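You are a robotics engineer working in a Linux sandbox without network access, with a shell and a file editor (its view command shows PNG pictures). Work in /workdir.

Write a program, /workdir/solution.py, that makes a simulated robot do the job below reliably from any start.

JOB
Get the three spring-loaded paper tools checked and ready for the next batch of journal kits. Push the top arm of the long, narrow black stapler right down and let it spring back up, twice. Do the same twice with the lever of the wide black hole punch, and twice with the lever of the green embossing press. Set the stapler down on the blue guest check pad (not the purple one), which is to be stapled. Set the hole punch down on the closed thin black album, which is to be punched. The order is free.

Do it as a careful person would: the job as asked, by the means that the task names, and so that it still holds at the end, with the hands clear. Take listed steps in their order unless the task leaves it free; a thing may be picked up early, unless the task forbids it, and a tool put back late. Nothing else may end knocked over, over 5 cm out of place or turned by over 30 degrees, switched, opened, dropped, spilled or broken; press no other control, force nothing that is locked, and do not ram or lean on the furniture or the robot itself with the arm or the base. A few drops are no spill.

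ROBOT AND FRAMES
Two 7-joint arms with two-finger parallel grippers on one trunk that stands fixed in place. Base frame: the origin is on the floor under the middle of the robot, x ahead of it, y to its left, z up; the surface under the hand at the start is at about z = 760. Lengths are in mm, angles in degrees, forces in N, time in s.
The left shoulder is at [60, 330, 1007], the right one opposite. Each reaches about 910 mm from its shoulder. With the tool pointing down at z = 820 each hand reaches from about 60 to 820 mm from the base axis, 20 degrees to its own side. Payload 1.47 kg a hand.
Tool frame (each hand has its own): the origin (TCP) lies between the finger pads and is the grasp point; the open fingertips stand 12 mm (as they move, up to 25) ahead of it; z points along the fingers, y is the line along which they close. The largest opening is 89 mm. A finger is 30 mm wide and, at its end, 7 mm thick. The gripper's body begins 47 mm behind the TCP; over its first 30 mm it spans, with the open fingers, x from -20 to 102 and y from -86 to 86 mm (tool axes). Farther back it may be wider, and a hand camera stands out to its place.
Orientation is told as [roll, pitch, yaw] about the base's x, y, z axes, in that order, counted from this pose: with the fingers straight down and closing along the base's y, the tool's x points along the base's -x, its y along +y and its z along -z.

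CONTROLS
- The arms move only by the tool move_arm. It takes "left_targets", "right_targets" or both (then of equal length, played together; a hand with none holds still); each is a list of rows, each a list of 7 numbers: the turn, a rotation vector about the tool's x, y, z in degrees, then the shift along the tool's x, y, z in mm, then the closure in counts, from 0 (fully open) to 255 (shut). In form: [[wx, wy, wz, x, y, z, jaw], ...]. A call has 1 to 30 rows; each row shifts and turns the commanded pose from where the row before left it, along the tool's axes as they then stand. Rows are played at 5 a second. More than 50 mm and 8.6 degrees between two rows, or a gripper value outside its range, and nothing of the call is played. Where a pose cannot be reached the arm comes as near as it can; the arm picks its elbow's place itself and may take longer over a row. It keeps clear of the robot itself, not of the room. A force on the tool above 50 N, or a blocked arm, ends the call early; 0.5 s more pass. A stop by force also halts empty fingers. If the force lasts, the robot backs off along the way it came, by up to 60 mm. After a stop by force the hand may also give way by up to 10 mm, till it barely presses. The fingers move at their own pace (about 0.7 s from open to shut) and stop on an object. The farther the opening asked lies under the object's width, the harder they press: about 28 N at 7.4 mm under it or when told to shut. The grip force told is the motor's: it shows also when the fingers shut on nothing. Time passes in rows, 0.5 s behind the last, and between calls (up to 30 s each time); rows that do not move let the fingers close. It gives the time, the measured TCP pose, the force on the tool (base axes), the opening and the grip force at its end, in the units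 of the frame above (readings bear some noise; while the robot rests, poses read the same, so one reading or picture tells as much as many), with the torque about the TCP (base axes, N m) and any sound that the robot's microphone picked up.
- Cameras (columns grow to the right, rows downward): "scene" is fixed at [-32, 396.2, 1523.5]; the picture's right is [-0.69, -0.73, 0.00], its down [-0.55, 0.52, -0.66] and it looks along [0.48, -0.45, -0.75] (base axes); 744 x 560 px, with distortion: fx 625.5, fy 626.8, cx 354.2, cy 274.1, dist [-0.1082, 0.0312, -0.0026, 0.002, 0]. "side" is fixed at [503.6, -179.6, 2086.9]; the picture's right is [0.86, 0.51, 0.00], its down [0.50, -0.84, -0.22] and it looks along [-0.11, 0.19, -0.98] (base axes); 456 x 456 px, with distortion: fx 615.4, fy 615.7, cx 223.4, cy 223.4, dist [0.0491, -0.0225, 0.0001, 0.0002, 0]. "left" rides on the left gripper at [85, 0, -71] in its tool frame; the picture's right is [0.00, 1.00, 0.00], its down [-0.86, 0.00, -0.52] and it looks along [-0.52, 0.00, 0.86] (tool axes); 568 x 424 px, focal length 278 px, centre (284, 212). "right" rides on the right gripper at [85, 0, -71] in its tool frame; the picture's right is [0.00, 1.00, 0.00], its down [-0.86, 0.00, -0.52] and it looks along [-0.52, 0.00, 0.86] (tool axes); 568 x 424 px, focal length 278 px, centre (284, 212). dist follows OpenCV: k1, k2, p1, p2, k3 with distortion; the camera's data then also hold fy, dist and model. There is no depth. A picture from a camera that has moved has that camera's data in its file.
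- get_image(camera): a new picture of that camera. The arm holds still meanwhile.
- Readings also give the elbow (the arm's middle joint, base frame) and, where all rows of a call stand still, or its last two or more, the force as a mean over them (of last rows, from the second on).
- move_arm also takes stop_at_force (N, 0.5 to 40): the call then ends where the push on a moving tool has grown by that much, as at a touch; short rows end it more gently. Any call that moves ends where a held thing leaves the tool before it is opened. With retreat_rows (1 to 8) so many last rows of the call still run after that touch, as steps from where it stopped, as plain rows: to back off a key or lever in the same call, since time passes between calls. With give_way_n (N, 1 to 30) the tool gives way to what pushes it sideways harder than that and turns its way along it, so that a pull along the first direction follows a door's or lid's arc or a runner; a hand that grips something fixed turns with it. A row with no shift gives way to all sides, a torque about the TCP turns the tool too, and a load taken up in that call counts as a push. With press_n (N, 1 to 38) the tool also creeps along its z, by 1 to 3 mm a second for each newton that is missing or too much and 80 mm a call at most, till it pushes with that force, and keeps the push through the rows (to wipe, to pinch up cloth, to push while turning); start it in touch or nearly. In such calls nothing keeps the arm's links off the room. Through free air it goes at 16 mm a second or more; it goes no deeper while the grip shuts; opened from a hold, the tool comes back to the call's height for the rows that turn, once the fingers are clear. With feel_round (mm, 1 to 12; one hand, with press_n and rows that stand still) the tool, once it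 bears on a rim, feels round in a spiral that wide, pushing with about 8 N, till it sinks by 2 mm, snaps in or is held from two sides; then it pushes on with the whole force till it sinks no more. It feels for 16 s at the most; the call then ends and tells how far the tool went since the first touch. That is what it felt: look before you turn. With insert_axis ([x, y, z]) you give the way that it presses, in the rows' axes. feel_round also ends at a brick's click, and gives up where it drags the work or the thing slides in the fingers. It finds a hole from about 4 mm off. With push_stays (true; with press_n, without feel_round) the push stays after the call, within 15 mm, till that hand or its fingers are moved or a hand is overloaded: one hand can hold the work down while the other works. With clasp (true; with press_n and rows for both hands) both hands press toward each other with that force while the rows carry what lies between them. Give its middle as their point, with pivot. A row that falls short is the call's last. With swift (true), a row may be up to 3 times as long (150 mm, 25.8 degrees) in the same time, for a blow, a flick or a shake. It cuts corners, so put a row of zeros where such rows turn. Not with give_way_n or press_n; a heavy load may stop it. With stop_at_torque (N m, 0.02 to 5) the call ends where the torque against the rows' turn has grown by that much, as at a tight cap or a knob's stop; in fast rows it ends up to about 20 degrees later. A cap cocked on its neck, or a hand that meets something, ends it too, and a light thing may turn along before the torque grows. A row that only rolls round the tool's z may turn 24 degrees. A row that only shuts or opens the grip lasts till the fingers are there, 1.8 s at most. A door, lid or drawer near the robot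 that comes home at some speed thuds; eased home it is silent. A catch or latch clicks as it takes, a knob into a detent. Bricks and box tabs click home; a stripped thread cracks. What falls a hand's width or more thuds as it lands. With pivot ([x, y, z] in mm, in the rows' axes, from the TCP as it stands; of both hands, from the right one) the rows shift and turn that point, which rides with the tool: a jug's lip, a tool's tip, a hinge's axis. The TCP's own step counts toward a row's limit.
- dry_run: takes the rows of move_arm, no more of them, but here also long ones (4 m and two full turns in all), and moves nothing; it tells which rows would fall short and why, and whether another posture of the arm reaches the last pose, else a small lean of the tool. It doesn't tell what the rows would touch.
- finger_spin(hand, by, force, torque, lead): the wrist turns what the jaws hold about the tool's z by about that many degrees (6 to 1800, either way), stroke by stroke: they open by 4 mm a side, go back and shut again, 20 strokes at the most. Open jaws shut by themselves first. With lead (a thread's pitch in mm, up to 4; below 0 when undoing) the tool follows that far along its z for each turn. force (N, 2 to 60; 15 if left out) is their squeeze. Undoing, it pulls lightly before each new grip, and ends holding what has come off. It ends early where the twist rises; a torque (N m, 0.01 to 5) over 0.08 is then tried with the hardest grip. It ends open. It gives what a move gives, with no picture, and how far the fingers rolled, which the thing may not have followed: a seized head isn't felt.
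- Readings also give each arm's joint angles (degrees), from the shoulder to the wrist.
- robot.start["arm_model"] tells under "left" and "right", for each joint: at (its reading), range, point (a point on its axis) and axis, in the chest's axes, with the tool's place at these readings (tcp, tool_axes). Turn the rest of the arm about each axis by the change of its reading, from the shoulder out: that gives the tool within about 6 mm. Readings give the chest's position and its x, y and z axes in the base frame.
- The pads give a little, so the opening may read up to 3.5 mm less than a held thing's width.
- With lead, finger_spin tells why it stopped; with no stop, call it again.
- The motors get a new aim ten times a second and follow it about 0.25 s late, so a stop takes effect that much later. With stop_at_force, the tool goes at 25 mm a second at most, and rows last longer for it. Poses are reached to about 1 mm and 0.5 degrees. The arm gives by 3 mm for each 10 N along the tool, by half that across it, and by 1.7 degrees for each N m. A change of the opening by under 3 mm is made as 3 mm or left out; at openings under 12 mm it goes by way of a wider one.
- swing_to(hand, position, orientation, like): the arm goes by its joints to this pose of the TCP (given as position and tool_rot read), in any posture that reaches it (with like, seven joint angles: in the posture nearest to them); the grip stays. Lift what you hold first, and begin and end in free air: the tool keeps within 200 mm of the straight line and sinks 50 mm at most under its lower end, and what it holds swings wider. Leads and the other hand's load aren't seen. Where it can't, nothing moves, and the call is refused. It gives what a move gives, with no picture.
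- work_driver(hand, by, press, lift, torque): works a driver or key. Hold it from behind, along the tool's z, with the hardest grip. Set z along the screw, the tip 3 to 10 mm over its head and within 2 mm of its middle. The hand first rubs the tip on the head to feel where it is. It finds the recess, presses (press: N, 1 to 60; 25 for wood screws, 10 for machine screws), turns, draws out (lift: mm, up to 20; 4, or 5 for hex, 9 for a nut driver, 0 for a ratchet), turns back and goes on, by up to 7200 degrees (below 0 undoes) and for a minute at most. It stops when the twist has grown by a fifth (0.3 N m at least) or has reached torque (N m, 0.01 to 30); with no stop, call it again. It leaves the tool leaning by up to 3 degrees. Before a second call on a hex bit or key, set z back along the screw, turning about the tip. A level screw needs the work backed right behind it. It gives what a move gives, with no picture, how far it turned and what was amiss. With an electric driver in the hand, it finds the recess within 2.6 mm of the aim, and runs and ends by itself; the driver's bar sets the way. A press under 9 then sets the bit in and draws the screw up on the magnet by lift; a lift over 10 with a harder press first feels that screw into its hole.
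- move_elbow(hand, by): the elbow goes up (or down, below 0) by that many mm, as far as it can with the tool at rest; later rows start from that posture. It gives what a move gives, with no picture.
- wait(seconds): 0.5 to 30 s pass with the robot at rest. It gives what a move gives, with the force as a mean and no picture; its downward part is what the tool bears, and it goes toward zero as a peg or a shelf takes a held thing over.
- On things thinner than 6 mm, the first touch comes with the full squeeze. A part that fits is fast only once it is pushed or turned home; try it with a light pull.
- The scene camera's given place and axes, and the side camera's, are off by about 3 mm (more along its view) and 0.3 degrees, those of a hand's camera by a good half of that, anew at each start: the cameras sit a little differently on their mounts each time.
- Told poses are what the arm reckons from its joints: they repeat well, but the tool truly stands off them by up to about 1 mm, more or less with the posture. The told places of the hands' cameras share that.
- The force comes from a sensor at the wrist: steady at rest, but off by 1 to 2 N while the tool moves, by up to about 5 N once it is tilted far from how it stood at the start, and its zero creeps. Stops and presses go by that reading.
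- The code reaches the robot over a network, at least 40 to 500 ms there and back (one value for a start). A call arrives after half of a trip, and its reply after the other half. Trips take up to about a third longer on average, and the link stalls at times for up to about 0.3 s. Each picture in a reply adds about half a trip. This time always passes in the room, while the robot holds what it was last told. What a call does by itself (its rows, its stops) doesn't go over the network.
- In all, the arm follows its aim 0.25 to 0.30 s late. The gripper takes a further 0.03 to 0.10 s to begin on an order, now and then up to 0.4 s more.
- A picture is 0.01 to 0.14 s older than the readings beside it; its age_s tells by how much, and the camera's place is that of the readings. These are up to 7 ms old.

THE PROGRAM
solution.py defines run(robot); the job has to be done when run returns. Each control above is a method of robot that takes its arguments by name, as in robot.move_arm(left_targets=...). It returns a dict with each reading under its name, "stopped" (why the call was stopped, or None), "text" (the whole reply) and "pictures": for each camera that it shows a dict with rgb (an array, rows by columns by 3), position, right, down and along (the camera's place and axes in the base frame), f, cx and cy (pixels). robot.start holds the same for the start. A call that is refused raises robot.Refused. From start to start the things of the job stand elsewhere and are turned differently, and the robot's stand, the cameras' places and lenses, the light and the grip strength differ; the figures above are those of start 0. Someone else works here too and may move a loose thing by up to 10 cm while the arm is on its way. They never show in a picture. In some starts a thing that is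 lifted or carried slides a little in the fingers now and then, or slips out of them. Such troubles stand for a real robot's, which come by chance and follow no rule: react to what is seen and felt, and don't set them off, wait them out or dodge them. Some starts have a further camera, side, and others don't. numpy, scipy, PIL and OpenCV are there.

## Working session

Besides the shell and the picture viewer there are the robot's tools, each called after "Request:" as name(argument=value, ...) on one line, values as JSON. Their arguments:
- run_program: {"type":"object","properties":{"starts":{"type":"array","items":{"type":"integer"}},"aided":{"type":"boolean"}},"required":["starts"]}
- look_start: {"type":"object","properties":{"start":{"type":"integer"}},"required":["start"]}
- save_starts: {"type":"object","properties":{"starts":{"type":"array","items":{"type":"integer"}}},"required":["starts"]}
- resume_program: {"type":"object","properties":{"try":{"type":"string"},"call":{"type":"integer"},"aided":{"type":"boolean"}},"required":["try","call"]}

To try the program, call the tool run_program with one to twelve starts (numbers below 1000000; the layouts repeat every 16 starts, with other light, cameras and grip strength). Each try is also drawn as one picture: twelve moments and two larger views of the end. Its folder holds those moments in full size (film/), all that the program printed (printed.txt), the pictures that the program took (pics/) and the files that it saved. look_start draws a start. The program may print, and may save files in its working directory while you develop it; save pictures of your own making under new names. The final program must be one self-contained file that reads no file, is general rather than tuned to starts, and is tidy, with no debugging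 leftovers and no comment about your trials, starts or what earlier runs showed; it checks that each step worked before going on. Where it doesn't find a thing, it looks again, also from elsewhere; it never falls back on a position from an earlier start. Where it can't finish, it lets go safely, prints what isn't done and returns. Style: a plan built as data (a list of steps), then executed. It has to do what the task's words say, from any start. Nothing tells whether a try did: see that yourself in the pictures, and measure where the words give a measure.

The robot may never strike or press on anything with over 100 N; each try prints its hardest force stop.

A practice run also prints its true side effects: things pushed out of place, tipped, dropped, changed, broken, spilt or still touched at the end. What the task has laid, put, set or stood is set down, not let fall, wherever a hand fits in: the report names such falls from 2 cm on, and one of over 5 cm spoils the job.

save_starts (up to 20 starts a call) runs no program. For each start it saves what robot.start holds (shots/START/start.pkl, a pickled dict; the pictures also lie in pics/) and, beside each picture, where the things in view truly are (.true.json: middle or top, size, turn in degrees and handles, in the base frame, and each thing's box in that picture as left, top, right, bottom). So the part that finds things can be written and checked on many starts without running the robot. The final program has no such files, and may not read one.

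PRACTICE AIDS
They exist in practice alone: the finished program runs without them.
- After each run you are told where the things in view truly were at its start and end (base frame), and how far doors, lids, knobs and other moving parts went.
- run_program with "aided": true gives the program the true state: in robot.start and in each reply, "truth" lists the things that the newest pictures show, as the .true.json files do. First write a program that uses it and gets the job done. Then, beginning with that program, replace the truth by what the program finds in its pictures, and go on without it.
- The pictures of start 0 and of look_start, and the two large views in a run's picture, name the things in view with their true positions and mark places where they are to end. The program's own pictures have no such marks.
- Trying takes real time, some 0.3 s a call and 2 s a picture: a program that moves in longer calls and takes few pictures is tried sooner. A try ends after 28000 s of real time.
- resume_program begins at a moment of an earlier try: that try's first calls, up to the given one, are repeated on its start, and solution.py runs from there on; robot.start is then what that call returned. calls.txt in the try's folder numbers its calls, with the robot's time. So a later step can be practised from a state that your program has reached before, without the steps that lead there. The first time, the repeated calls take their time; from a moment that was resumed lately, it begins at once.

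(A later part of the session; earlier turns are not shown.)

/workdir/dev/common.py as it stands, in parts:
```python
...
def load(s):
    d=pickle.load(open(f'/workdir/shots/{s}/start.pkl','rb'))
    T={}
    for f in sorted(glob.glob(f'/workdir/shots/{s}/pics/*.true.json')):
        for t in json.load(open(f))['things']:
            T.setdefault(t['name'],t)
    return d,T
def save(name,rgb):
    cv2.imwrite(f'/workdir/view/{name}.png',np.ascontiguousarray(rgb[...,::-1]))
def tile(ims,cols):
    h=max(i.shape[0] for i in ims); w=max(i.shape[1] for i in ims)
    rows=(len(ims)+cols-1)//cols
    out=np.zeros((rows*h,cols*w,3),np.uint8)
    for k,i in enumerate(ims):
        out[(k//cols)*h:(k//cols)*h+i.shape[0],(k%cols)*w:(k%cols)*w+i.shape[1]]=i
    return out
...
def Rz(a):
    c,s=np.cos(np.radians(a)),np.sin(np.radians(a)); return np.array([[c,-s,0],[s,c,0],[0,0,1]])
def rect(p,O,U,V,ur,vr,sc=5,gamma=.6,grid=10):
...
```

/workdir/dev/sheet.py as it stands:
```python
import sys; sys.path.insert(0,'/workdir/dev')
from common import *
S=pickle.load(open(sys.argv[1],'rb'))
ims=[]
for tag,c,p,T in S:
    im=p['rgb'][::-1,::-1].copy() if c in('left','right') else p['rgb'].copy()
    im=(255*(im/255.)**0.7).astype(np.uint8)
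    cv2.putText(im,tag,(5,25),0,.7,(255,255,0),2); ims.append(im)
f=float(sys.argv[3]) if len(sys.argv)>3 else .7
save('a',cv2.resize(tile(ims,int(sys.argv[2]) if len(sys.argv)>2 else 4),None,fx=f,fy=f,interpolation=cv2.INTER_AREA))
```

```bash
cd /workdir; d=$(ls -d runs/* | tail -1); cat $d/printed.txt | cut -c1-170; python3 dev/sheet.py $d/ex.pkl
```

```text
right swing [269.4 -36.7 913.2] [ 0.4 -0.4  0.1] [54.3, -34.6, 5.1, 169.2, 86.6, 12.5, -95.0] None
right go [269.4 -36.7 853.2] err [-0.2  0.4  0.3] rot 0.3 F [-0.3, -0.4, 0.4] T [0.01, -0.03, -0.02] w 64.1 0.1 t 4.0 None []
right go [278.7  -6.2 821.3] err [-0.2 -0.1 -1. ] rot 0.5 F [0.0, -0.4, 0.0] T [0.05, -0.01, 0.0] w 64.1 0.2 t 5.1 None []
right go [283.9  10.7 803.7] err [-0.4  0.1  0.5] rot 0.1 F [-0.1, -0.1, 0.2] T [0.0, -0.01, -0.01] w 64.1 0.2 t 6.8 None []
closed 44.5 27.7 [-0.6, -1.0, 0.2] [-0.13, -0.02, 0.04]
  TRUTH closed [323.0, 65.0, 779.0] 74.0 0 [760.0, 798.0] -0.0
right go [283.9  10.7 833.7] err [-0.6 -0.3 -0.2] rot 0.1 F [-0.2, -0.1, -4.0] T [-0.16, 0.1, -0.03] w 44.0 27.8 t 11.3 None []
  TRUTH lift [323.0, 64.0, 808.0] 74.0 0 [789.0, 828.0] -0.0
held 44.0 27.9 [-0.3, 0.1, -3.9] [-0.19, 0.09, -0.04]
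  TRUTH held [323.0, 64.0, 808.0] 74.0 1 [789.0, 828.0] -0.0
right go [283.9  10.7 801.7] err [0.2 0.5 2.3] rot 0.6 F [0.1, -0.7, -2.5] T [0.01, 0.12, 0.02] w 44.0 27.8 t 17.6 stopped in row 7 (right hand): the force on the tool ch
  TRUTH down [323.0, 65.0, 779.0] 74.0 0 [760.0, 798.0] -0.0
right go [269.4 -36.7 853.2] err [0.4 0.1 0. ] rot 0.4 F [-0.1, -0.3, -0.3] T [0.07, -0.03, -0.01] w 64.7 0.0 t 20.4 None []
  TRUTH off [324.0, 65.0, 779.0] 74.0 0 [760.0, 798.0] -0.0
right swing [271.7 -42.8 899. ] [-0.3 -0.6  0. ] [56.8, -32.8, -8.5, 170.3, 123.1, 21.3, -142.7] None
right go [271.7 -42.8 839. ] err [0.7 0.8 0.2] rot 0.3 F [-0.3, -0.4, 0.1] T [0.03, -0.03, -0.02] w 64.7 0.1 t 22.8 None []
right go [282.3  -6.2 815.1] err [-0.5 -0.1 -1.4] rot 0.3 F [-0.5, 0.2, 0.2] T [-0.03, -0.05, -0.07] w 64.7 0.1 t 23.8 None []
right go [288.1  14.2 801.9] err [ 0.3 -0.3  0.5] rot 0.2 F [-0.3, 0.3, 0.4] T [-0.05, -0.01, -0.05] w 64.7 0.0 t 25.4 None []
closed 44.5 26.8 [-1.9, -2.1, 0.1] [0.07, 0.05, 0.04]
  TRUTH closed [325.0, 66.0, 779.0] 75.0 0 [760.0, 798.0] -0.0
right go [288.1  14.2 831.9] err [-0.6  0.6  0.8] rot 0.6 F [-0.4, 0.0, -3.7] T [-0.18, 0.1, -0.05] w 44.0 26.6 t 29.6 None []
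  TRUTH lift [325.0, 67.0, 808.0] 75.0 1 [788.0, 828.0] -0.0
held 44.0 26.8 [-0.6, -0.1, -4.2] [-0.12, 0.06, -0.08]
  TRUTH held [325.0, 67.0, 808.0] 75.0 1 [788.0, 828.0] -0.0
right go [288.1  14.2 799.9] err [ 0.7 -0.9  3.9] rot 0.5 F [0.0, -0.6, -3.2] T [-0.15, 0.08, -0.03] w 44.0 27.2 t 35.6 stopped in row 7 (right hand): the force on the to
  TRUTH down [326.0, 65.0, 780.0] 75.0 1 [760.0, 800.0] -0.0
right go [271.7 -42.8 839. ] err [ 0.1 -0.4  0.4] rot 0.3 F [-0.4, 0.4, 0.2] T [-0.04, -0.03, -0.05] w 63.6 0.1 t 38.3 None []
  TRUTH off [324.0, 60.0, 779.0] 73.0 0 [760.0, 798.0] -0.0
```

View /workdir/view/a.png

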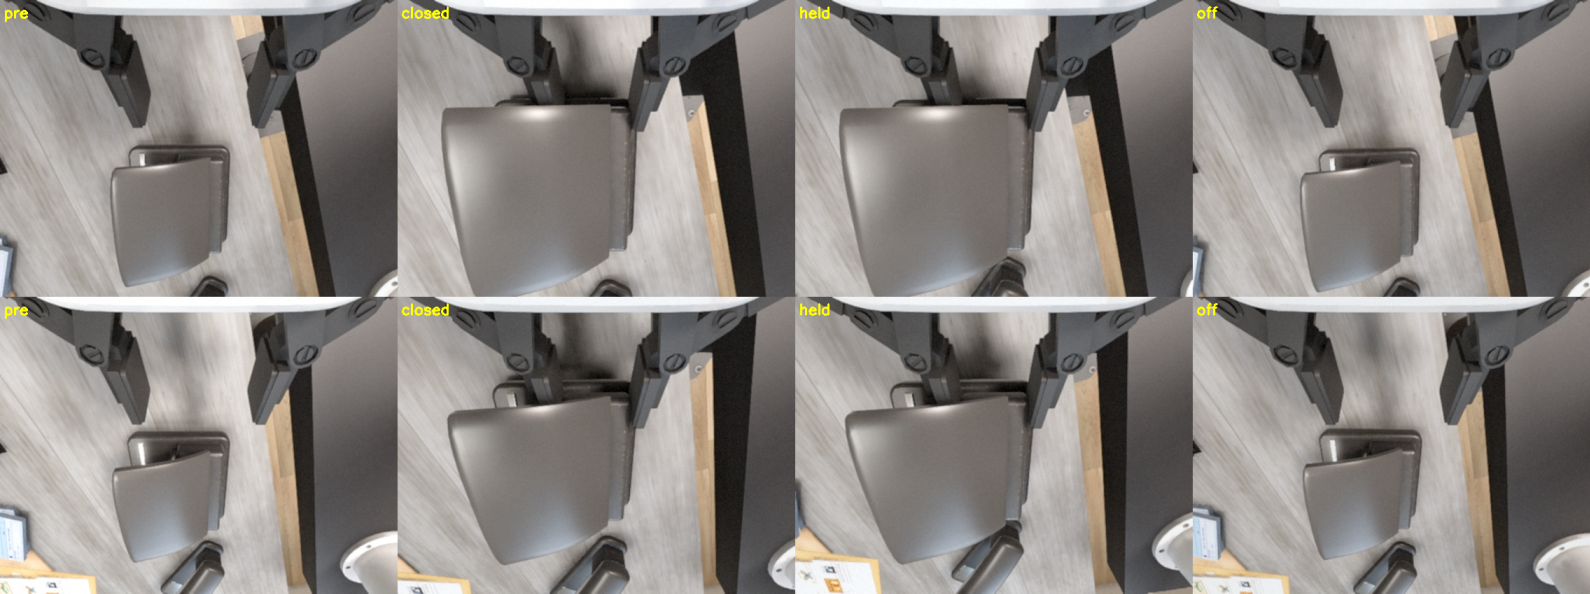

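Request:
save_starts(starts=[16,17,18,19,20,21,22,23,24,25,26,27,28,29,30,31,32,33,34,35])

```text
shots/16: start.pkl, pics/000_scene.true.json, pics/000_right.true.json, pics/000_left.true.json, pics/000_side.true.json
shots/17: start.pkl, pics/000_scene.true.json, pics/000_right.true.json, pics/000_left.true.json, pics/000_side.true.json
shots/18: start.pkl, pics/000_scene.true.json, pics/000_right.true.json, pics/000_left.true.json, pics/000_side.true.json
shots/19: start.pkl, pics/000_scene.true.json, pics/000_right.true.json, pics/000_left.true.json, pics/000_side.true.json
shots/20: start.pkl, pics/000_scene.true.json, pics/000_right.true.json, pics/000_left.true.json, pics/000_side.true.json
shots/21: start.pkl, pics/000_scene.true.json, pics/000_right.true.json, pics/000_left.true.json, pics/000_side.true.json
shots/22: start.pkl, pics/000_scene.true.json, pics/000_right.true.json, pics/000_left.true.json, pics/000_side.true.json
shots/23: start.pkl, pics/000_scene.true.json, pics/000_right.true.json, pics/000_left.true.json, pics/000_side.true.json
shots/24: start.pkl, pics/000_scene.true.json, pics/000_right.true.json, pics/000_left.true.json, pics/000_side.true.json
shots/25: start.pkl, pics/000_scene.true.json, pics/000_right.true.json, pics/000_left.true.json, pics/000_side.true.json
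shots/26: start.pkl, pics/000_scene.true.json, pics/000_right.true.json, pics/000_left.true.json, pics/000_side.true.json
shots/27: start.pkl, pics/000_scene.true.json, pics/000_right.true.json, pics/000_left.true.json, pics/000_side.true.json
shots/28: start.pkl, pics/000_scene.true.json, pics/000_right.true.json, pics/000_left.true.json, pics/000_side.true.json
shots/29: start.pkl, pics/000_scene.true.json, pics/000_right.true.json, pics/000_left.true.json, pics/000_side.true.json
shots/30: start.pkl, pics/000_scene.true.json, pics/000_right.true.json, pics/000_left.true.json, pics/000_side.true.json
shots/31: start.pkl, pics/000_scene.true.json, pics/000_right.true.json, pics/000_left.true.json, pics/000_side.true.json
shots/32: start.pkl, pics/000_scene.true.json, pics/000_right.true.json, pics/000_left.true.json, pics/000_side.true.json
shots/33: start.pkl, pics/000_scene.true.json, pics/000_right.true.json, pics/000_left.true.json, pics/000_side.true.json
shots/34: start.pkl, pics/000_scene.true.json, pics/000_right.true.json, pics/000_left.true.json, pics/000_side.true.json
shots/35: start.pkl, pics/000_scene.true.json, pics/000_right.true.json, pics/000_left.true.json, pics/000_side.true.json
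```

```bash
cd /workdir
python3 - <<'E'
import sys; sys.path.insert(0,'dev')
from common import *
for s in [0,16,32,1,17,33,2,18,34,3,19,35]:
    d,T=load(s)
    print(s,list(d['pictures']),d['left_position'],d['pictures']['scene']['position'],[ (T[n]['centre'][:2],T[n]['yaw']) for n in ['stapler','hole punch','black album']])
ims=[]
for s in range(16,28):
    d,T=load(s)
    t=[t for f in glob.glob(f'shots/{s}/pics/*.true.json') for t in json.load(open(f))['things'] if t['name']=='guest check pad' and t['centre'][2]>768][0]
    R=Rz(t['yaw'])
    ims.append(np.hstack([rect(d['pictures'][c],[*t['centre'][:2],774],R[:,0],R[:,1],(-65,65),(-110,110),1.3,1,0) for c in ('scene','left','right')]))
save('a',tile(ims,3))
E
```

```text
0 ['scene', 'right', 'left', 'side'] [378.6, 266.5, 1067.1] [ -32.   396.2 1523.5] [([368.0, 241.0], -138.0), ([321.0, 62.0], 73.0), ([576.0, -84.0], 88.0)]
16 ['scene', 'right', 'left', 'side'] [407.8, 218.5, 1048.2] [1006.8 -112.2 1487.9] [([368.0, 241.0], -138.0), ([321.0, 62.0], 73.0), ([576.0, -84.0], 88.0)]
32 ['scene', 'right', 'left', 'side'] [421.6, 188.3, 1072.0] [ 879.2  -53.5 1608.5] [([368.0, 241.0], -138.0), ([321.0, 62.0], 73.0), ([576.0, -84.0], 88.0)]
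1 ['scene', 'right', 'left', 'side'] [455.0, 85.1, 1044.6] [1041.1  812.9 1587.9] [([636.0, 114.0], 156.0), ([497.0, -195.0], -73.0), ([776.0, -184.0], 88.0)]
17 ['scene', 'right', 'left', 'side'] [394.3, 550.5, 1141.9] [1218.4 -161.6 1624.8] [([636.0, 114.0], 156.0), ([497.0, -195.0], -73.0), ([776.0, -184.0], 88.0)]
33 ['scene', 'right', 'left', 'side'] [394.3, 550.6, 1107.6] [ 943.3  646.7 1638.1] [([636.0, 114.0], 156.0), ([497.0, -195.0], -73.0), ([776.0, -184.0], 88.0)]
2 ['scene', 'right', 'left', 'side'] [405.2, 222.8, 1076.3] [ 785.7 1023.8 1748. ] [([359.0, 226.0], -126.0), ([352.0, 73.0], 10.0), ([812.0, -72.0], -79.0)]
18 ['scene', 'right', 'left', 'side'] [404.6, 225.2, 1039.5] [1149.5  -67.7 1611.1] [([359.0, 226.0], -126.0), ([352.0, 73.0], 10.0), ([812.0, -72.0], -79.0)]
34 ['scene', 'right', 'left', 'side'] [353.2, 168.9, 1119.2] [ 714.4  840.2 1415.5] [([359.0, 226.0], -126.0), ([352.0, 73.0], 10.0), ([812.0, -72.0], -79.0)]
3 ['scene', 'right', 'left', 'side'] [462.5, 653.5, 1064.7] [1252.4  404.3 1723.8] [([622.0, 61.0], 132.0), ([472.0, -81.0], 165.0), ([879.0, -123.0], 79.0)]
19 ['scene', 'right', 'left', 'side'] [368.0, 134.4, 1140.2] [ 570.7  611.8 1549. ] [([622.0, 61.0], 132.0), ([472.0, -81.0], 165.0), ([879.0, -123.0], 79.0)]
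35 ['scene', 'right', 'left', 'side'] [444.9, 127.4, 1036.8] [ 652.8 -695.9 1551.3] [([622.0, 61.0], 132.0), ([472.0, -81.0], 165.0), ([879.0, -123.0], 79.0)]
```

View /workdir/view/a.png

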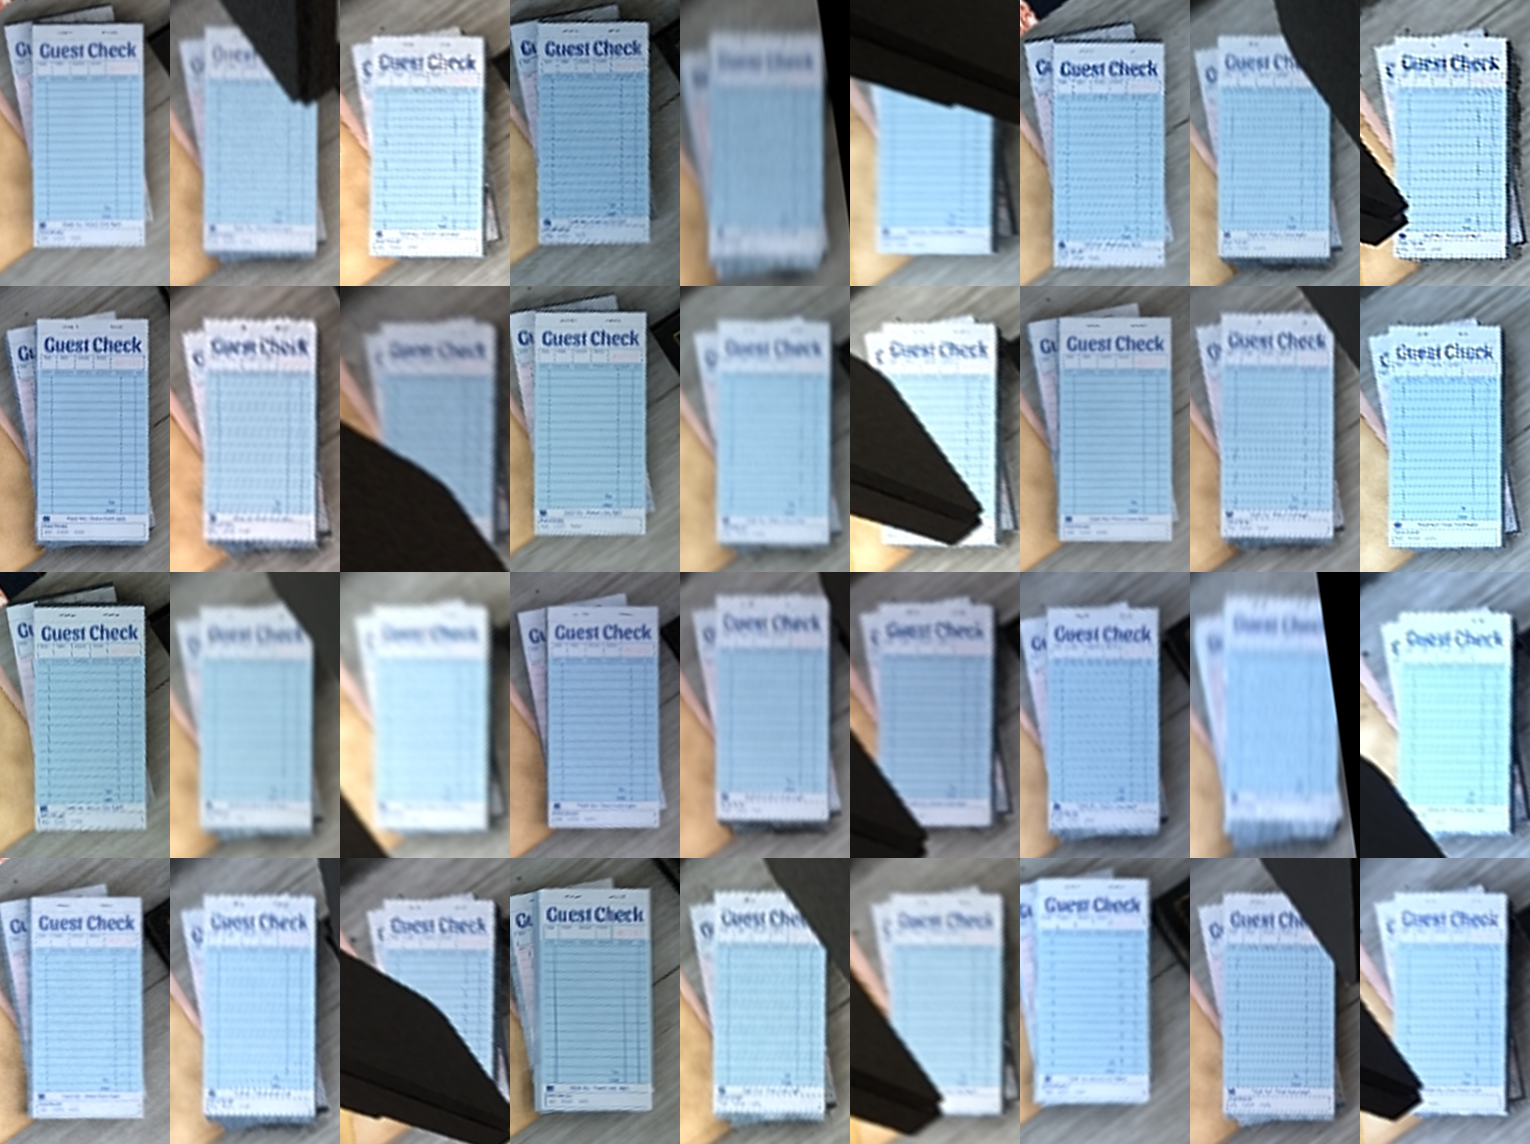

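```bash
cd /workdir; mkdir -p src; cat > src/a_head.py <<'E'
"""Work the stapler, the hole punch and the embossing press twice each, then set the
stapler on the blue guest check pad and the hole punch on the black album.

Things are found by fitting their outlines to the pictures, levers are pressed by feel,
and every step is checked before the next one begins.  Units: mm, degrees, N, s.
"""
import itertools
from dataclasses import dataclass, replace

import cv2
import numpy as np
from scipy.spatial.transform import Rotation

DESK_Z = 760.0
DESK_AREA = ((180.0, 1080.0), (-620.0, 680.0))
JAW_SPAN = 88.8
HANDS = ("left", "right")
UP = np.array([0.0, 0.0, 1.0])
TOOL_DOWN = np.diag([-1.0, 1.0, -1.0])


class StepFailed(Exception):
    """An attempt at a step did not work."""


# ---------------------------------------------------------------- geometry

def turn(axis, degrees):
    return Rotation.from_euler(axis, degrees, degrees=True).as_matrix()


def wrap(degrees, period=360.0):
    return (degrees + period / 2) % period - period / 2


def bearing(vector):
    return float(np.degrees(np.arctan2(vector[1], vector[0])))


def tool_axes(heading, lean):
    """Tool axes with the camera toward `heading` and the fingers leaning that way."""
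    return turn("z", heading) @ turn("y", -lean) @ turn("z", 180.0) @ TOOL_DOWN


def turn_between(axes, other):
    """The rotation vector, in the first axes and in degrees, that leads to the other."""
    return Rotation.from_matrix(axes.T @ other).as_rotvec(degrees=True)


def box(xs, ys, zs, corner=0.0):
    """Vertices of a box whose upright edges are rounded."""
    plan = []
    for quarter, (x, y) in enumerate(((1, 1), (0, 1), (0, 0), (1, 0))):
        for angle in np.radians(90.0 * quarter + np.array([0, 30, 60, 90] if corner else [0])):
            plan.append((xs[x] + corner * (np.cos(angle) + 1 - 2 * x),
                         ys[y] + corner * (np.sin(angle) + 1 - 2 * y)))
    return np.array([(x, y, z) for x, y in plan for z in zs], float)


def mirrored(axis, *points):
    """The points together with their mirror images across the given axis."""
    points = np.array(points, float)
    return np.vstack([points, points * np.where(np.arange(3) == axis, -1, 1)])


@dataclass(frozen=True)
class Place:
    """Where a thing stands: the middle of its underside and its turn about the vertical."""
    x: float
    y: float
    z: float
    yaw: float

    @property
    def origin(self):
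        return np.array([self.x, self.y, self.z])

    def to_base(self, points):
        return np.asarray(points, float) @ turn("z", self.yaw).T + self.origin

    def to_local(self, points):
        return (np.asarray(points, float) - self.origin) @ turn("z", self.yaw)

    def distance(self, other):
        return float(np.hypot(self.x - other.x, self.y - other.y))


E
cat > src/b_things.py <<'E'
# ---------------------------------------------------------------- the things

@dataclass(frozen=True, eq=False)
class Thing:
    """A thing in its own axes, with the origin in the middle of its underside."""
    name: str
    size: tuple          # length along x, length along y, height
    looks: tuple         # (tint, convex parts that stand out by this tint), the main one first
    rests_at: float      # height of its underside above the desk
    period: float = 360.0

    def corners(self):
        x, y, height = self.size
        return box((-x / 2, x / 2), (-y / 2, y / 2), (0.0, height))


STAPLER = Thing(
    "stapler", (150.0, 38.0, 61.0), rests_at=0.0,
    looks=(("dark", (
        box((-75, 75), (-19, 19), (1, 8), corner=10),
        box((38, 66), (-14, 14), (8, 33)),
        mirrored(1, (-69, 6, 49), (-69, 6, 56), (-62, 15, 47), (-62, 14, 57), (-55, 7, 61),
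                 (-25, 17.5, 44), (-25, 17, 55), (-25, 7, 61), (15, 17.5, 38), (15, 17, 50),
                 (15, 7, 56), (66, 16, 30), (66, 15, 39), (64, 7, 44), (71, 6, 31), (71, 6, 39)),
    )),))

PUNCH = Thing(
    "hole punch", (115.0, 105.0, 76.0), rests_at=0.0,
    looks=(("dark", (
        box((-57.5, 57.5), (-52.5, 52.5), (1, 14), corner=10),
        box((-52, 52), (-1, 44), (14, 37), corner=4),
        mirrored(0, (53, 31, 36), (53, 28, 41), (53, 12, 53), (53, -2, 60), (53, -2, 55),
                 (25, 28, 42), (25, 12, 55), (25, -2, 63)),
        mirrored(0, (53, -2, 60), (53, -2, 55), (25, -2, 63), (53, -22, 67), (25, -22, 70),
                 (52, -44, 71), (52, -44, 66), (25, -47, 75), (25, -47, 68)),
    )),))

PRESS = Thing(
    "embossing press", (100.0, 150.0, 96.0), rests_at=0.0,
    looks=(("green", (
        box((-50, 50), (-75, 75), (1, 8)),
        box((-15, 15), (33, 67), (8, 42)),
        mirrored(0, (7, 55, 24), (7, 55, 35), (7, -35, 42), (7, -33, 53)),
        mirrored(0, (5, -26, 50), (5, -36, 50), (5, -31, 78), (5, -41, 76)),
        mirrored(0, (5, -33, 81), (5, -39, 73), (5, -71, 95), (5, -75, 84)),
    )),))

ALBUM = Thing(
    "black album", (125.0, 160.0, 12.0), rests_at=0.0, period=180.0,
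    looks=(("dark", (box((-62.5, 62.5), (-80, 80), (0, 12)),)),))

PAD = Thing(
    "blue guest check pad", (85.0, 170.0, 6.0), rests_at=8.0,
    looks=(("blue", (box((-42.5, 42.5), (-67, 45), (6,)),)),
           ("ink", (box((-37, 37), (59, 70), (6,)),)),
           ("pale", (box((-42.5, 42.5), (-85, 85), (6,)),))))

THINGS = (ALBUM, PUNCH, PRESS, STAPLER, PAD)


E
cat > src/c_arm.py <<'E'
# ---------------------------------------------------------------- the arms

class ArmModel:
    """Forward and inverse kinematics of one arm, from the model that the robot tells."""

    def __init__(self, reading, hand):
        model = reading["arm_model"][hand]
        chest = np.array(reading["chest axes"], float).T
        origin = np.array(reading["chest position"], float)
        self.zero = np.array(model["at"], float)
        self.low, self.high = np.array(model["range"], float).T
        self.points = np.array(model["point"], float) @ chest.T + origin
        axes = np.array(model["axis"], float) @ chest.T
        self.axes = axes / np.linalg.norm(axes, axis=1, keepdims=True)
        self.cross = np.array([np.cross(np.eye(3), axis) for axis in self.axes])
        self.cross_squared = self.cross @ self.cross
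        self.tcp = chest @ np.array(model["tcp"], float) + origin
        self.tool = Rotation.from_matrix(chest @ np.array(model["tool_axes"], float).T).as_matrix()
        self.shoulder = self.points[0]

    def forward(self, joints):
        """TCP, tool axes, and a point on and the direction of each joint's axis."""
        angles = np.radians(joints - self.zero)[:, None, None]
        turns = np.eye(3) + np.sin(angles) * self.cross + (1 - np.cos(angles)) * self.cross_squared
        rotation, shift = np.eye(3), np.zeros(3)
        points, axes = np.empty((7, 3)), np.empty((7, 3))
        for k in range(7):
            points[k], axes[k] = rotation @ self.points[k] + shift, rotation @ self.axes[k]
            rotation = rotation @ turns[k]
            shift = points[k] - rotation @ self.points[k]
        return rotation @ self.tcp + shift, rotation @ self.tool, points, axes


def gripper_parts(width):
    """Convex parts of a gripper in its tool axes: fingers and links first, then the rest."""
    half = width / 2
    tip = 24.0 - 12.0 * (width / JAW_SPAN) ** 2.5
    parts = []
    for side in (1, -1):
        flip = np.array([1, side, 1])
        parts.append(box((-16, 16), (half, half + 13), (tip - 40, tip)) * flip)
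        parts.append(np.vstack([box((-14, 14), (half, half + 20), (tip - 40,)),
                                box((-14, 14), (max(half - 24, 0), half + 44), (tip - 72,))]) * flip)
    return parts + [box((-31, 31), (-52, 52), (-150, -46)),
                    box((-59, -31), (-20, 20), (-120, -80)),
                    box((70, 108), (-16, 16), (-98, -62))]


def robot_parts(models, reading, camera):
    """Convex parts of the robot, in the base frame, that may hide things from a camera."""
    parts = []
    blob = np.vstack([np.eye(3), -np.eye(3), box((-.6, .6), (-.6, .6), (-.6, .6))])
    for hand, model in models.items():
        tcp, tool, points, _ = model.forward(np.array(reading[hand + "_joint angles"]))
        gripper = gripper_parts(reading[hand + "_width"])
        if hand == camera:
            parts += [part @ tool.T + tcp for part in gripper[:4]]
            parts.append(box((-31, 31), (-52, 52), (-70, -46)) @ tool.T + tcp)
            continue
        parts += [part @ tool.T + tcp for part in gripper]
        chain = [points[0], points[2], points[3], points[4], tcp - 250 * tool[:, 2],
                 tcp - 140 * tool[:, 2]]
        parts += [np.vstack([a + 65 * blob, b + 65 * blob]) for a, b in zip(chain, chain[1:])]
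    return parts


E
cat > src/d_see.py <<'E'
# ---------------------------------------------------------------- seeing

class View:
    """One picture with its camera, its tints, and the part of it that nothing hides."""

    def __init__(self, picture, hiding_parts=()):
        self.position = np.array(picture["position"], float)
        self.axes = np.array([picture["right"], picture["down"], picture["along"]], float)
        self.focal = np.array([picture["f"], picture.get("fy", picture["f"])], float)
        self.centre = np.array([picture["cx"], picture["cy"]], float) - 0.5
        self.distortion = picture.get("dist")
        rgb = cv2.GaussianBlur(np.asarray(picture["rgb"], np.float32), (0, 0), 0.7)
        red, green, blue = np.moveaxis(np.log(rgb + 20.0), 2, 0)
        brightest = np.maximum(np.maximum(red, green), blue)
        self.tints = {"dark": -brightest / 0.35,
                      "pale": brightest / 0.25,
                      "ink": -(red + green) / 0.3,
                      "green": (green - 0.7 * red - 0.3 * blue) / 0.12,
                      "blue": (0.6 * green + 0.4 * blue - red) / 0.07}
        hidden = np.zeros(rgb.shape[:2], np.uint8)
        for part in hiding_parts:
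            part = part[(part - self.position) @ self.axes[2] > 10.0]
            if len(part) > 2:
                cv2.fillConvexPoly(hidden, cv2.convexHull(self.project(part).astype(np.int32)), 1)
        self.clear = 1.0 - cv2.dilate(hidden, np.ones((9, 9), np.uint8)).astype(np.float32)

    def project(self, points):
        local = (points - self.position) @ self.axes.T
        flat = local[..., :2] / np.maximum(local[..., 2:], 1.0)
        if self.distortion is not None:
            k1, k2, p1, p2, k3 = self.distortion
            x, y = np.moveaxis(np.clip(flat, -0.9, 0.9), -1, 0)
            r2 = np.minimum(x * x + y * y, 1.0)
            flat = flat * (1 + r2 * (k1 + r2 * (k2 + r2 * k3)))[..., None] + np.stack(
                [2 * p1 * x * y + p2 * (r2 + 2 * x * x), 2 * p2 * x * y + p1 * (r2 + 2 * y * y)], -1)
        return flat * self.focal + self.centre

    def pixels_per_mm(self, point):
        return self.focal[0] / np.linalg.norm(point - self.position)

    def sample(self, tint, pixels):
        """The tint at a table of pixels, and which of them are in plain sight."""
        pixels = np.ascontiguousarray(pixels, np.float32)
        return (cv2.remap(self.tints[tint], pixels, None, cv2.INTER_LINEAR),
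                cv2.remap(self.clear, pixels, None, cv2.INTER_LINEAR) > 0.99)

    def outline(self, parts, place, spacing):
        """Points on the outline of some convex parts, their pixels and outward normals."""
        hulls = []
        for part in parts:
            points = place.to_base(part)
            pixels = self.project(points)
            order = cv2.convexHull(pixels.astype(np.float32), returnPoints=False)[:, 0]
            points, pixels = points[order], pixels[order]
            edges = np.roll(pixels, -1, 0) - pixels
            lengths = np.linalg.norm(edges, axis=1) + 1e-9
            hulls.append((points, pixels, lengths, edges[:, ::-1] * [1, -1] / lengths[:, None]))
        found = []
        for points, pixels, lengths, normals in hulls:
            ends = np.cumsum(lengths)
            marks = np.linspace(0, ends[-1], int(min(ends[-1] / spacing, 300)) + 2)[1:-1]
            edge = np.searchsorted(ends, marks)
            rest = ((ends[edge] - marks) / lengths[edge])[:, None]
            on_rim = rest * points[edge] + (1 - rest) * points[(edge + 1) % len(points)]
            beyond = self.project(on_rim) + 2.0 * normals[edge]
            free = np.ones(len(edge), bool)
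            for _, other, _, outward in hulls:
                free &= (beyond @ outward.T - (other * outward).sum(1)).max(1) > 0
            found.append(np.hstack([on_rim, beyond - 2.0 * normals[edge], normals[edge]])[free])
        found = np.vstack(found)
        return found[:, :3], found[:, 3:5], found[:, 5:]


@dataclass(frozen=True)
class Sighting:
    place: Place
    score: float       # mean contrast across the outline, from -1 to 1
    share: float       # how much of the outline the best view shows


def improve(thing, place, views, reach):
    """The shift within `reach` mm, and the like turn, that best lays the outline on edges."""
    steps = np.linspace(-reach, reach, 9)
    moves = np.stack(np.meshgrid(steps, steps, steps[1:-1], indexing="ij"), -1).reshape(-1, 3)
    total, count, share = np.zeros(len(moves)), 1e-9, 0.0
    for view, (k, (tint, parts)) in itertools.product(views, enumerate(thing.looks)):
        scale = view.pixels_per_mm(place.origin)
        points, pixels, normals = view.outline(parts, place, max(3.0, 0.5 * reach * scale))
        pitch = max(0.35, reach * scale / 10)
        band = int(np.ceil(max(2.5, 2.5 * scale, 0.3 * reach * scale) / pitch))
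        half = int(2.2 * reach * scale / pitch) + band + 1
        offsets = pitch * (np.arange(-half, half) + 0.5)
        if not len(points):
            continue
        values, clear = view.sample(tint, pixels[:, None] + offsets[:, None] * normals[:, None])
        seen = clear[:, half - band:half + band].all(1)
        share = max(share, seen.mean() if k == 0 else 0.0)
        if not seen.any():
            continue
        points, pixels, normals = points[seen], pixels[seen], normals[seen]
        sums = np.pad(np.cumsum(values[seen], 1), ((0, 0), (1, 0)))
        gaps = np.pad(np.cumsum(~clear[seen], 1), ((0, 0), (1, 0)))
        drop = (2 * sums[:, band:-band] - sums[:, :-2 * band] - sums[:, 2 * band:]) / band
        contrast = np.tanh(drop) * (gaps[:, 2 * band:] == gaps[:, :-2 * band])
        ways = (np.array([1.0, 0, 0]), np.array([0, 1.0, 0]),
                np.cross(UP, points - place.origin) * np.radians(1.0))
        rates = np.stack([((view.project(points + way) - pixels) * normals).sum(1) for way in ways])
        index = np.clip(moves @ rates / pitch + half - band, 0, contrast.shape[1] - 1.001)
        whole, rows = index.astype(int), np.arange(len(points))
        part = index - whole
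        total += ((1 - part) * contrast[rows, whole] + part * contrast[rows, whole + 1]).sum(1)
        count += len(points)
    best = int(np.argmax(total - 1e-6 * np.abs(moves).sum(1)))
    dx, dy, dyaw = moves[best]
    return Sighting(Place(place.x + dx, place.y + dy, place.z, wrap(place.yaw + dyaw)),
                    total[best] / count, share)


def fit(thing, place, views, reaches=(16.0, 6.0, 3.0, 1.2)):
    for reach in reaches:
        sighting = improve(thing, place, views, reach)
        place = sighting.place
    return sighting


def guesses(thing, views, area, z, count):
    """Places within the area where a patch of the thing's tint and size stands out."""
    cell, (tint, parts) = 4.0, thing.looks[0]
    xs, ys = (np.arange(low - 110, high + 110, cell) for low, high in area)
    low, high = parts[0].min(0), parts[0].max(0)
    grid = np.stack(np.meshgrid(xs, ys, [z + high[2]], indexing="ij"), -1)[:, :, 0]
    total, weight = np.zeros(grid.shape[:2]), np.full(grid.shape[:2], 0.05)
    for view in views:
        values, clear = view.sample(tint, view.project(grid))
        if clear.any():
            total += clear * np.clip((values - np.median(values[clear])) / 2, 0, 1)
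            weight += clear
    patches = (total / weight).astype(np.float32)
    offsets = np.stack(np.meshgrid(*[cell * np.arange(-28, 29)] * 2, [0], indexing="ij"), -1)[:, :, 0]
    yaws = np.arange(0.0, 180.0, 10.0)
    responses = []
    for yaw in yaws:
        outside = (np.abs(offsets @ turn("z", yaw)) - (high - low) / 2)[..., :2].max(-1)
        inner, ring = outside < 0, (outside > 6) & (outside < 26)
        responses.append(cv2.filter2D(patches, -1, inner / inner.sum() - ring / ring.sum()))
    best, best_yaw = np.max(responses, 0), yaws[np.argmax(responses, 0)]
    best[:27] = best[-27:] = best[:, :27] = best[:, -27:] = -1
    places = []
    for _ in range(count):
        i, j = np.unravel_index(np.argmax(best), best.shape)
        if best[i, j] < 0.1:
            break
        best[np.hypot(grid[..., 0] - xs[i], grid[..., 1] - ys[j]) < 60] = -1
        squarish = abs(thing.size[0] - thing.size[1]) < 60
        for extra in np.arange(0.0, thing.period, 30.0 if thing is PUNCH else 90.0 if squarish else 180.0):
            patch = Place(xs[i], ys[j], z, best_yaw[i, j] + extra)
            x, y, _ = patch.to_base(-(low + high) / 2)
            places.append(replace(patch, x=x, y=y))
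    return places


def search(thing, views, area, z, expected=()):
    """All fits of the thing within the area, the best first."""
    starts = list(expected) + guesses(thing, views, area, z, 4)
    rough = sorted((fit(thing, place, views, (20.0, 8.0)) for place in starts),
                   key=lambda sighting: -sighting.score)
    return sorted((fit(thing, sighting.place, views, (8.0, 3.0, 1.2)) for sighting in rough[:5]),
                  key=lambda sighting: -sighting.score)


E
cat > dev/build.sh <<'E'
#!/bin/bash
cd /workdir; cat src/*.py > dev/sol.py
E
chmod +x dev/build.sh; dev/build.sh
cat >> dev/common.py <<'E'
def truth_places(s):
    import sol
    out={}
    for f in sorted(glob.glob(f'/workdir/shots/{s}/pics/*.true.json')):
        for t in json.load(open(f))['things']:
            n=t['name']
            if n=='guest check pad':
                if t['centre'][2]<768: continue
                n='blue guest check pad'
            for th in sol.THINGS:
                if th.name==n: out[n]=sol.Place(t['centre'][0],t['centre'][1],760+th.rests_at,t['yaw'])
    return out
def overlay(view,rgb,thing,place,zoom=3,half=110):
    c=view.project(place.origin+[0,0,25]); r=int(half*view.pixels_per_mm(place.origin))
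    z=zoom*100/(2*r)
    M=np.array([[z,0,-(c[0]-r)*z],[0,z,-(c[1]-r)*z]])
    im=(rgb*(0.6+0.4*view.clear[...,None])).astype(np.uint8)
    im=cv2.warpAffine(im,M,(zoom*100,zoom*100),flags=cv2.INTER_CUBIC); im=(255*(im/255.)**.7).astype(np.uint8)
    for tint,parts in thing.looks:
        P,px,n=view.outline(parts,place,5/z)
        for q in px@M[:,:2].T+M[:,2]: cv2.circle(im,(int(round(q[0])),int(round(q[1]))),0 if zoom<4 else 1,(255,0,0),-1)
    return im
E
cat > dev/t_find.py <<'E'
import sys,time; sys.path.insert(0,'/workdir/dev')
from common import *
from sol import *
for s in map(int,sys.argv[1:]):
    d,_=load(s); T=truth_places(s); t0=time.time()
    models={h:ArmModel(d,h) for h in HANDS}
    views=[View(p,robot_parts(models,d,c)) for c,p in d['pictures'].items() if c!='side' or s%2]
    line=f'{s:3d}'
    for th in THINGS:
        r=search(th,views,DESK_AREA,DESK_Z+th.rests_at); t=T[th.name]
        good=lambda q:q.place.distance(t)<12 and abs(wrap(q.place.yaw-t.yaw,th.period))<10
        if not r: line+=' | none'; continue
        b=r[0]; wrong=max([q.score for q in r if not good(q)]+[0])
        line+=f' | {th.name[-5:]}{" " if good(b) else "!"}{b.place.distance(t):4.1f} {wrap(b.place.yaw-t.yaw,th.period):4.1f} {b.score:.2f}/{wrong:.2f}'
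    print(line,f'{time.time()-t0:.1f}s',flush=True)
E
python3 dev/t_find.py $(seq 0 17)
```

```text
  0 | album  2.5 -0.2 0.83/0.55 | punch!777.4 10.5 0.67/0.67 | press  1.6  0.3 0.60/0.49 | apler  1.1  0.7 0.82/0.62 | k pad  0.7  1.2 0.67/0.47 2.6s
  1 | album  1.0  0.0 0.87/0.56 | punch  0.4  0.3 0.66/0.47 | press  2.2  0.8 0.62/0.46 | apler  0.8  0.2 0.64/0.44 | k pad  1.3  1.0 0.63/0.50 3.2s
  2 | album  3.6 -1.0 0.93/0.44 | punch!735.2 -11.5 0.40/0.40 | press  0.9  0.3 0.70/0.59 | apler  1.6 -1.0 0.75/0.71 | k pad  2.2  0.2 0.76/0.53 2.6s
  3 | album  2.8 -0.2 0.93/0.56 | punch  1.2 -0.8 0.81/0.60 | press  1.0  0.0 0.71/0.57 | apler!510.7 -43.0 0.56/0.56 | k pad  2.3  0.6 0.75/0.58 3.0s
  4 | album  2.5 -0.7 0.89/0.59 | punch  1.1  1.0 0.69/0.66 | press  0.3 -0.4 0.58/0.52 | apler!980.8 144.5 0.61/0.61 | k pad!505.5 119.9 0.28/0.28 2.3s
  5 | album  1.6 -0.3 0.94/0.49 | punch  1.7  0.3 0.76/0.45 | press  1.4  0.0 0.58/0.57 | apler  1.8  0.3 0.76/0.59 | k pad  0.8  1.0 0.77/0.54 3.1s
  6 | album  2.7 -0.3 0.86/0.73 | punch!784.7 -66.2 0.84/0.84 | press  4.1  0.0 0.69/0.62 | apler  1.8 -1.3 0.68/0.52 | k pad  5.7  0.4 0.72/0.54 2.3s
  7 | album  2.0  0.0 0.88/0.49 | punch  0.4  0.0 0.73/0.56 | press  0.8  0.0 0.69/0.53 | apler  1.0  0.0 0.83/0.61 | k pad  2.3  0.2 0.72/0.54 3.0s
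  8 | album  2.9 -0.8 0.94/0.44 | punch  1.5 -1.1 0.77/0.47 | press  1.8 -0.3 0.68/0.55 | apler  1.2 -1.2 0.73/0.64 | k pad  4.3  0.2 0.77/0.57 2.5s
  9 | album  3.3  0.0 0.93/0.46 | punch!804.9 62.4 0.80/0.80 | press  2.1  0.3 0.66/0.54 | apler  2.4  0.6 0.87/0.71 | k pad  2.6  0.2 0.76/0.55 2.8s
 10 | album  7.0 -0.3 0.86/0.46 | punch!576.1 -85.0 0.66/0.66 | press  7.4  0.0 0.66/0.56 | apler!561.7 121.8 0.56/0.56 | k pad  7.1  0.2 0.70/0.51 2.3s
 11 | album  2.5 -1.0 0.84/0.70 | punch  1.9  0.3 0.72/0.56 | press  0.4  0.0 0.63/0.50 | apler  1.8  0.0 0.84/0.63 | k pad  1.7  0.2 0.76/0.54 3.0s
 12 | album  4.1  0.8 0.93/0.52 | punch!616.0 -18.2 0.82/0.82 | press  2.3 -0.3 0.63/0.55 | apler  1.3  0.2 0.72/0.66 | k pad  3.6  0.2 0.79/0.58 2.3s
 13 | album  4.7 -1.0 0.93/0.49 | punch!728.9 -21.8 0.61/0.61 | press  2.5 -0.3 0.62/0.52 | apler  3.5 -0.8 0.80/0.57 | k pad  4.1  0.2 0.78/0.57 2.6s
 14 | album  5.5  0.8 0.90/0.46 | punch!819.2 -75.9 0.62/0.62 | press  2.6 -0.6 0.56/0.42 | apler  2.1 -0.2 0.70/0.60 | k pad  3.3  0.2 0.76/0.55 2.2s
 15 | album  1.7 -0.2 0.87/0.55 | punch  1.0 -2.0 0.64/0.58 | press  0.8  0.8 0.60/0.50 | apler  1.2 -0.2 0.67/0.56 | k pad  1.0  0.2 0.75/0.56 3.3s
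 16 | album  4.4 -0.4 0.81/0.57 | punch!809.4 21.9 0.70/0.70 | press! 4.6 -179.6 0.39/0.39 | apler  2.1  0.0 0.67/0.58 | k pad  5.3  0.7 0.66/0.51 2.5s
 17 | album  5.8 -1.0 0.80/0.41 | punch  4.9  1.0 0.56/0.51 | press  2.6  0.4 0.46/0.42 | apler  2.4 -0.6 0.69/0.63 | k pad  2.6  1.0 0.63/0.48 2.9s
```

```bash
cd /workdir; cat > dev/t_ov.py <<'E'
import sys,time; sys.path.insert(0,'/workdir/dev')
from common import *
from sol import *
T=truth_places(0)
S=pickle.load(open('runs/002_start0/ex1.pkl','rb'))+pickle.load(open('runs/003_start0/ex2.pkl','rb'))
ims=[]
for tag,c,p,_ in S:
    th={'punch':PUNCH,'stapler':STAPLER,'press':PRESS}.get(tag.split()[0])
    if th is None or c=='scene' or tag in('punch -197 50','punch -150 25','stapler 132 20'): continue
    v=View(p); s=fit(th,T[th.name],[v],(3,1.2))
    print(tag,np.round(T[th.name].to_local(s.place.origin),1),round(s.place.yaw-T[th.name].yaw,1),round(s.score,2))
    ims.append(overlay(v,p['rgb'],th,T[th.name],3,95)[::-1,::-1])
save('a',tile(ims,5))
E
python3 dev/t_ov.py
```

```text
punch 0 88 [ 0.9 -0.5  0. ] -0.8 0.72
punch 0 60 [ 1.  -0.8  0. ] -0.3 0.55
punch -107 60 [-0.2 -0.8  0. ] -0.3 0.76
punch -107 35 [-0.6 -0.5  0. ] 0.3 0.85
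punch -107 18 [-1.2 -2.7  0. ] 2.8 0.64
punch -197 25 [0.4 2.8 0. ] 0.2 0.15
punch -60 30 [ 0.  -2.7  0. ] 0.0 0.63
stapler 42 88 [ 0.1 -0.5  0. ] 0.3 0.82
stapler -48 18 [-0.3  0.3  0. ] 0.8 0.74
stapler -48 45 [0.3 0.8 0. ] 1.1 0.82
stapler -138 25 [ 1.8 -0.2  0. ] -0.2 0.69
press 0 88 [-0.  -1.8  0. ] 0.0 0.49
press 90 18 [-0.8  0.   0. ] -0.8 0.34
press 90 50 [-0.4  1.9  0. ] -0.8 0.41
press 170 35 [ 1.2 -1.1  0. ] -1.2 0.52
```

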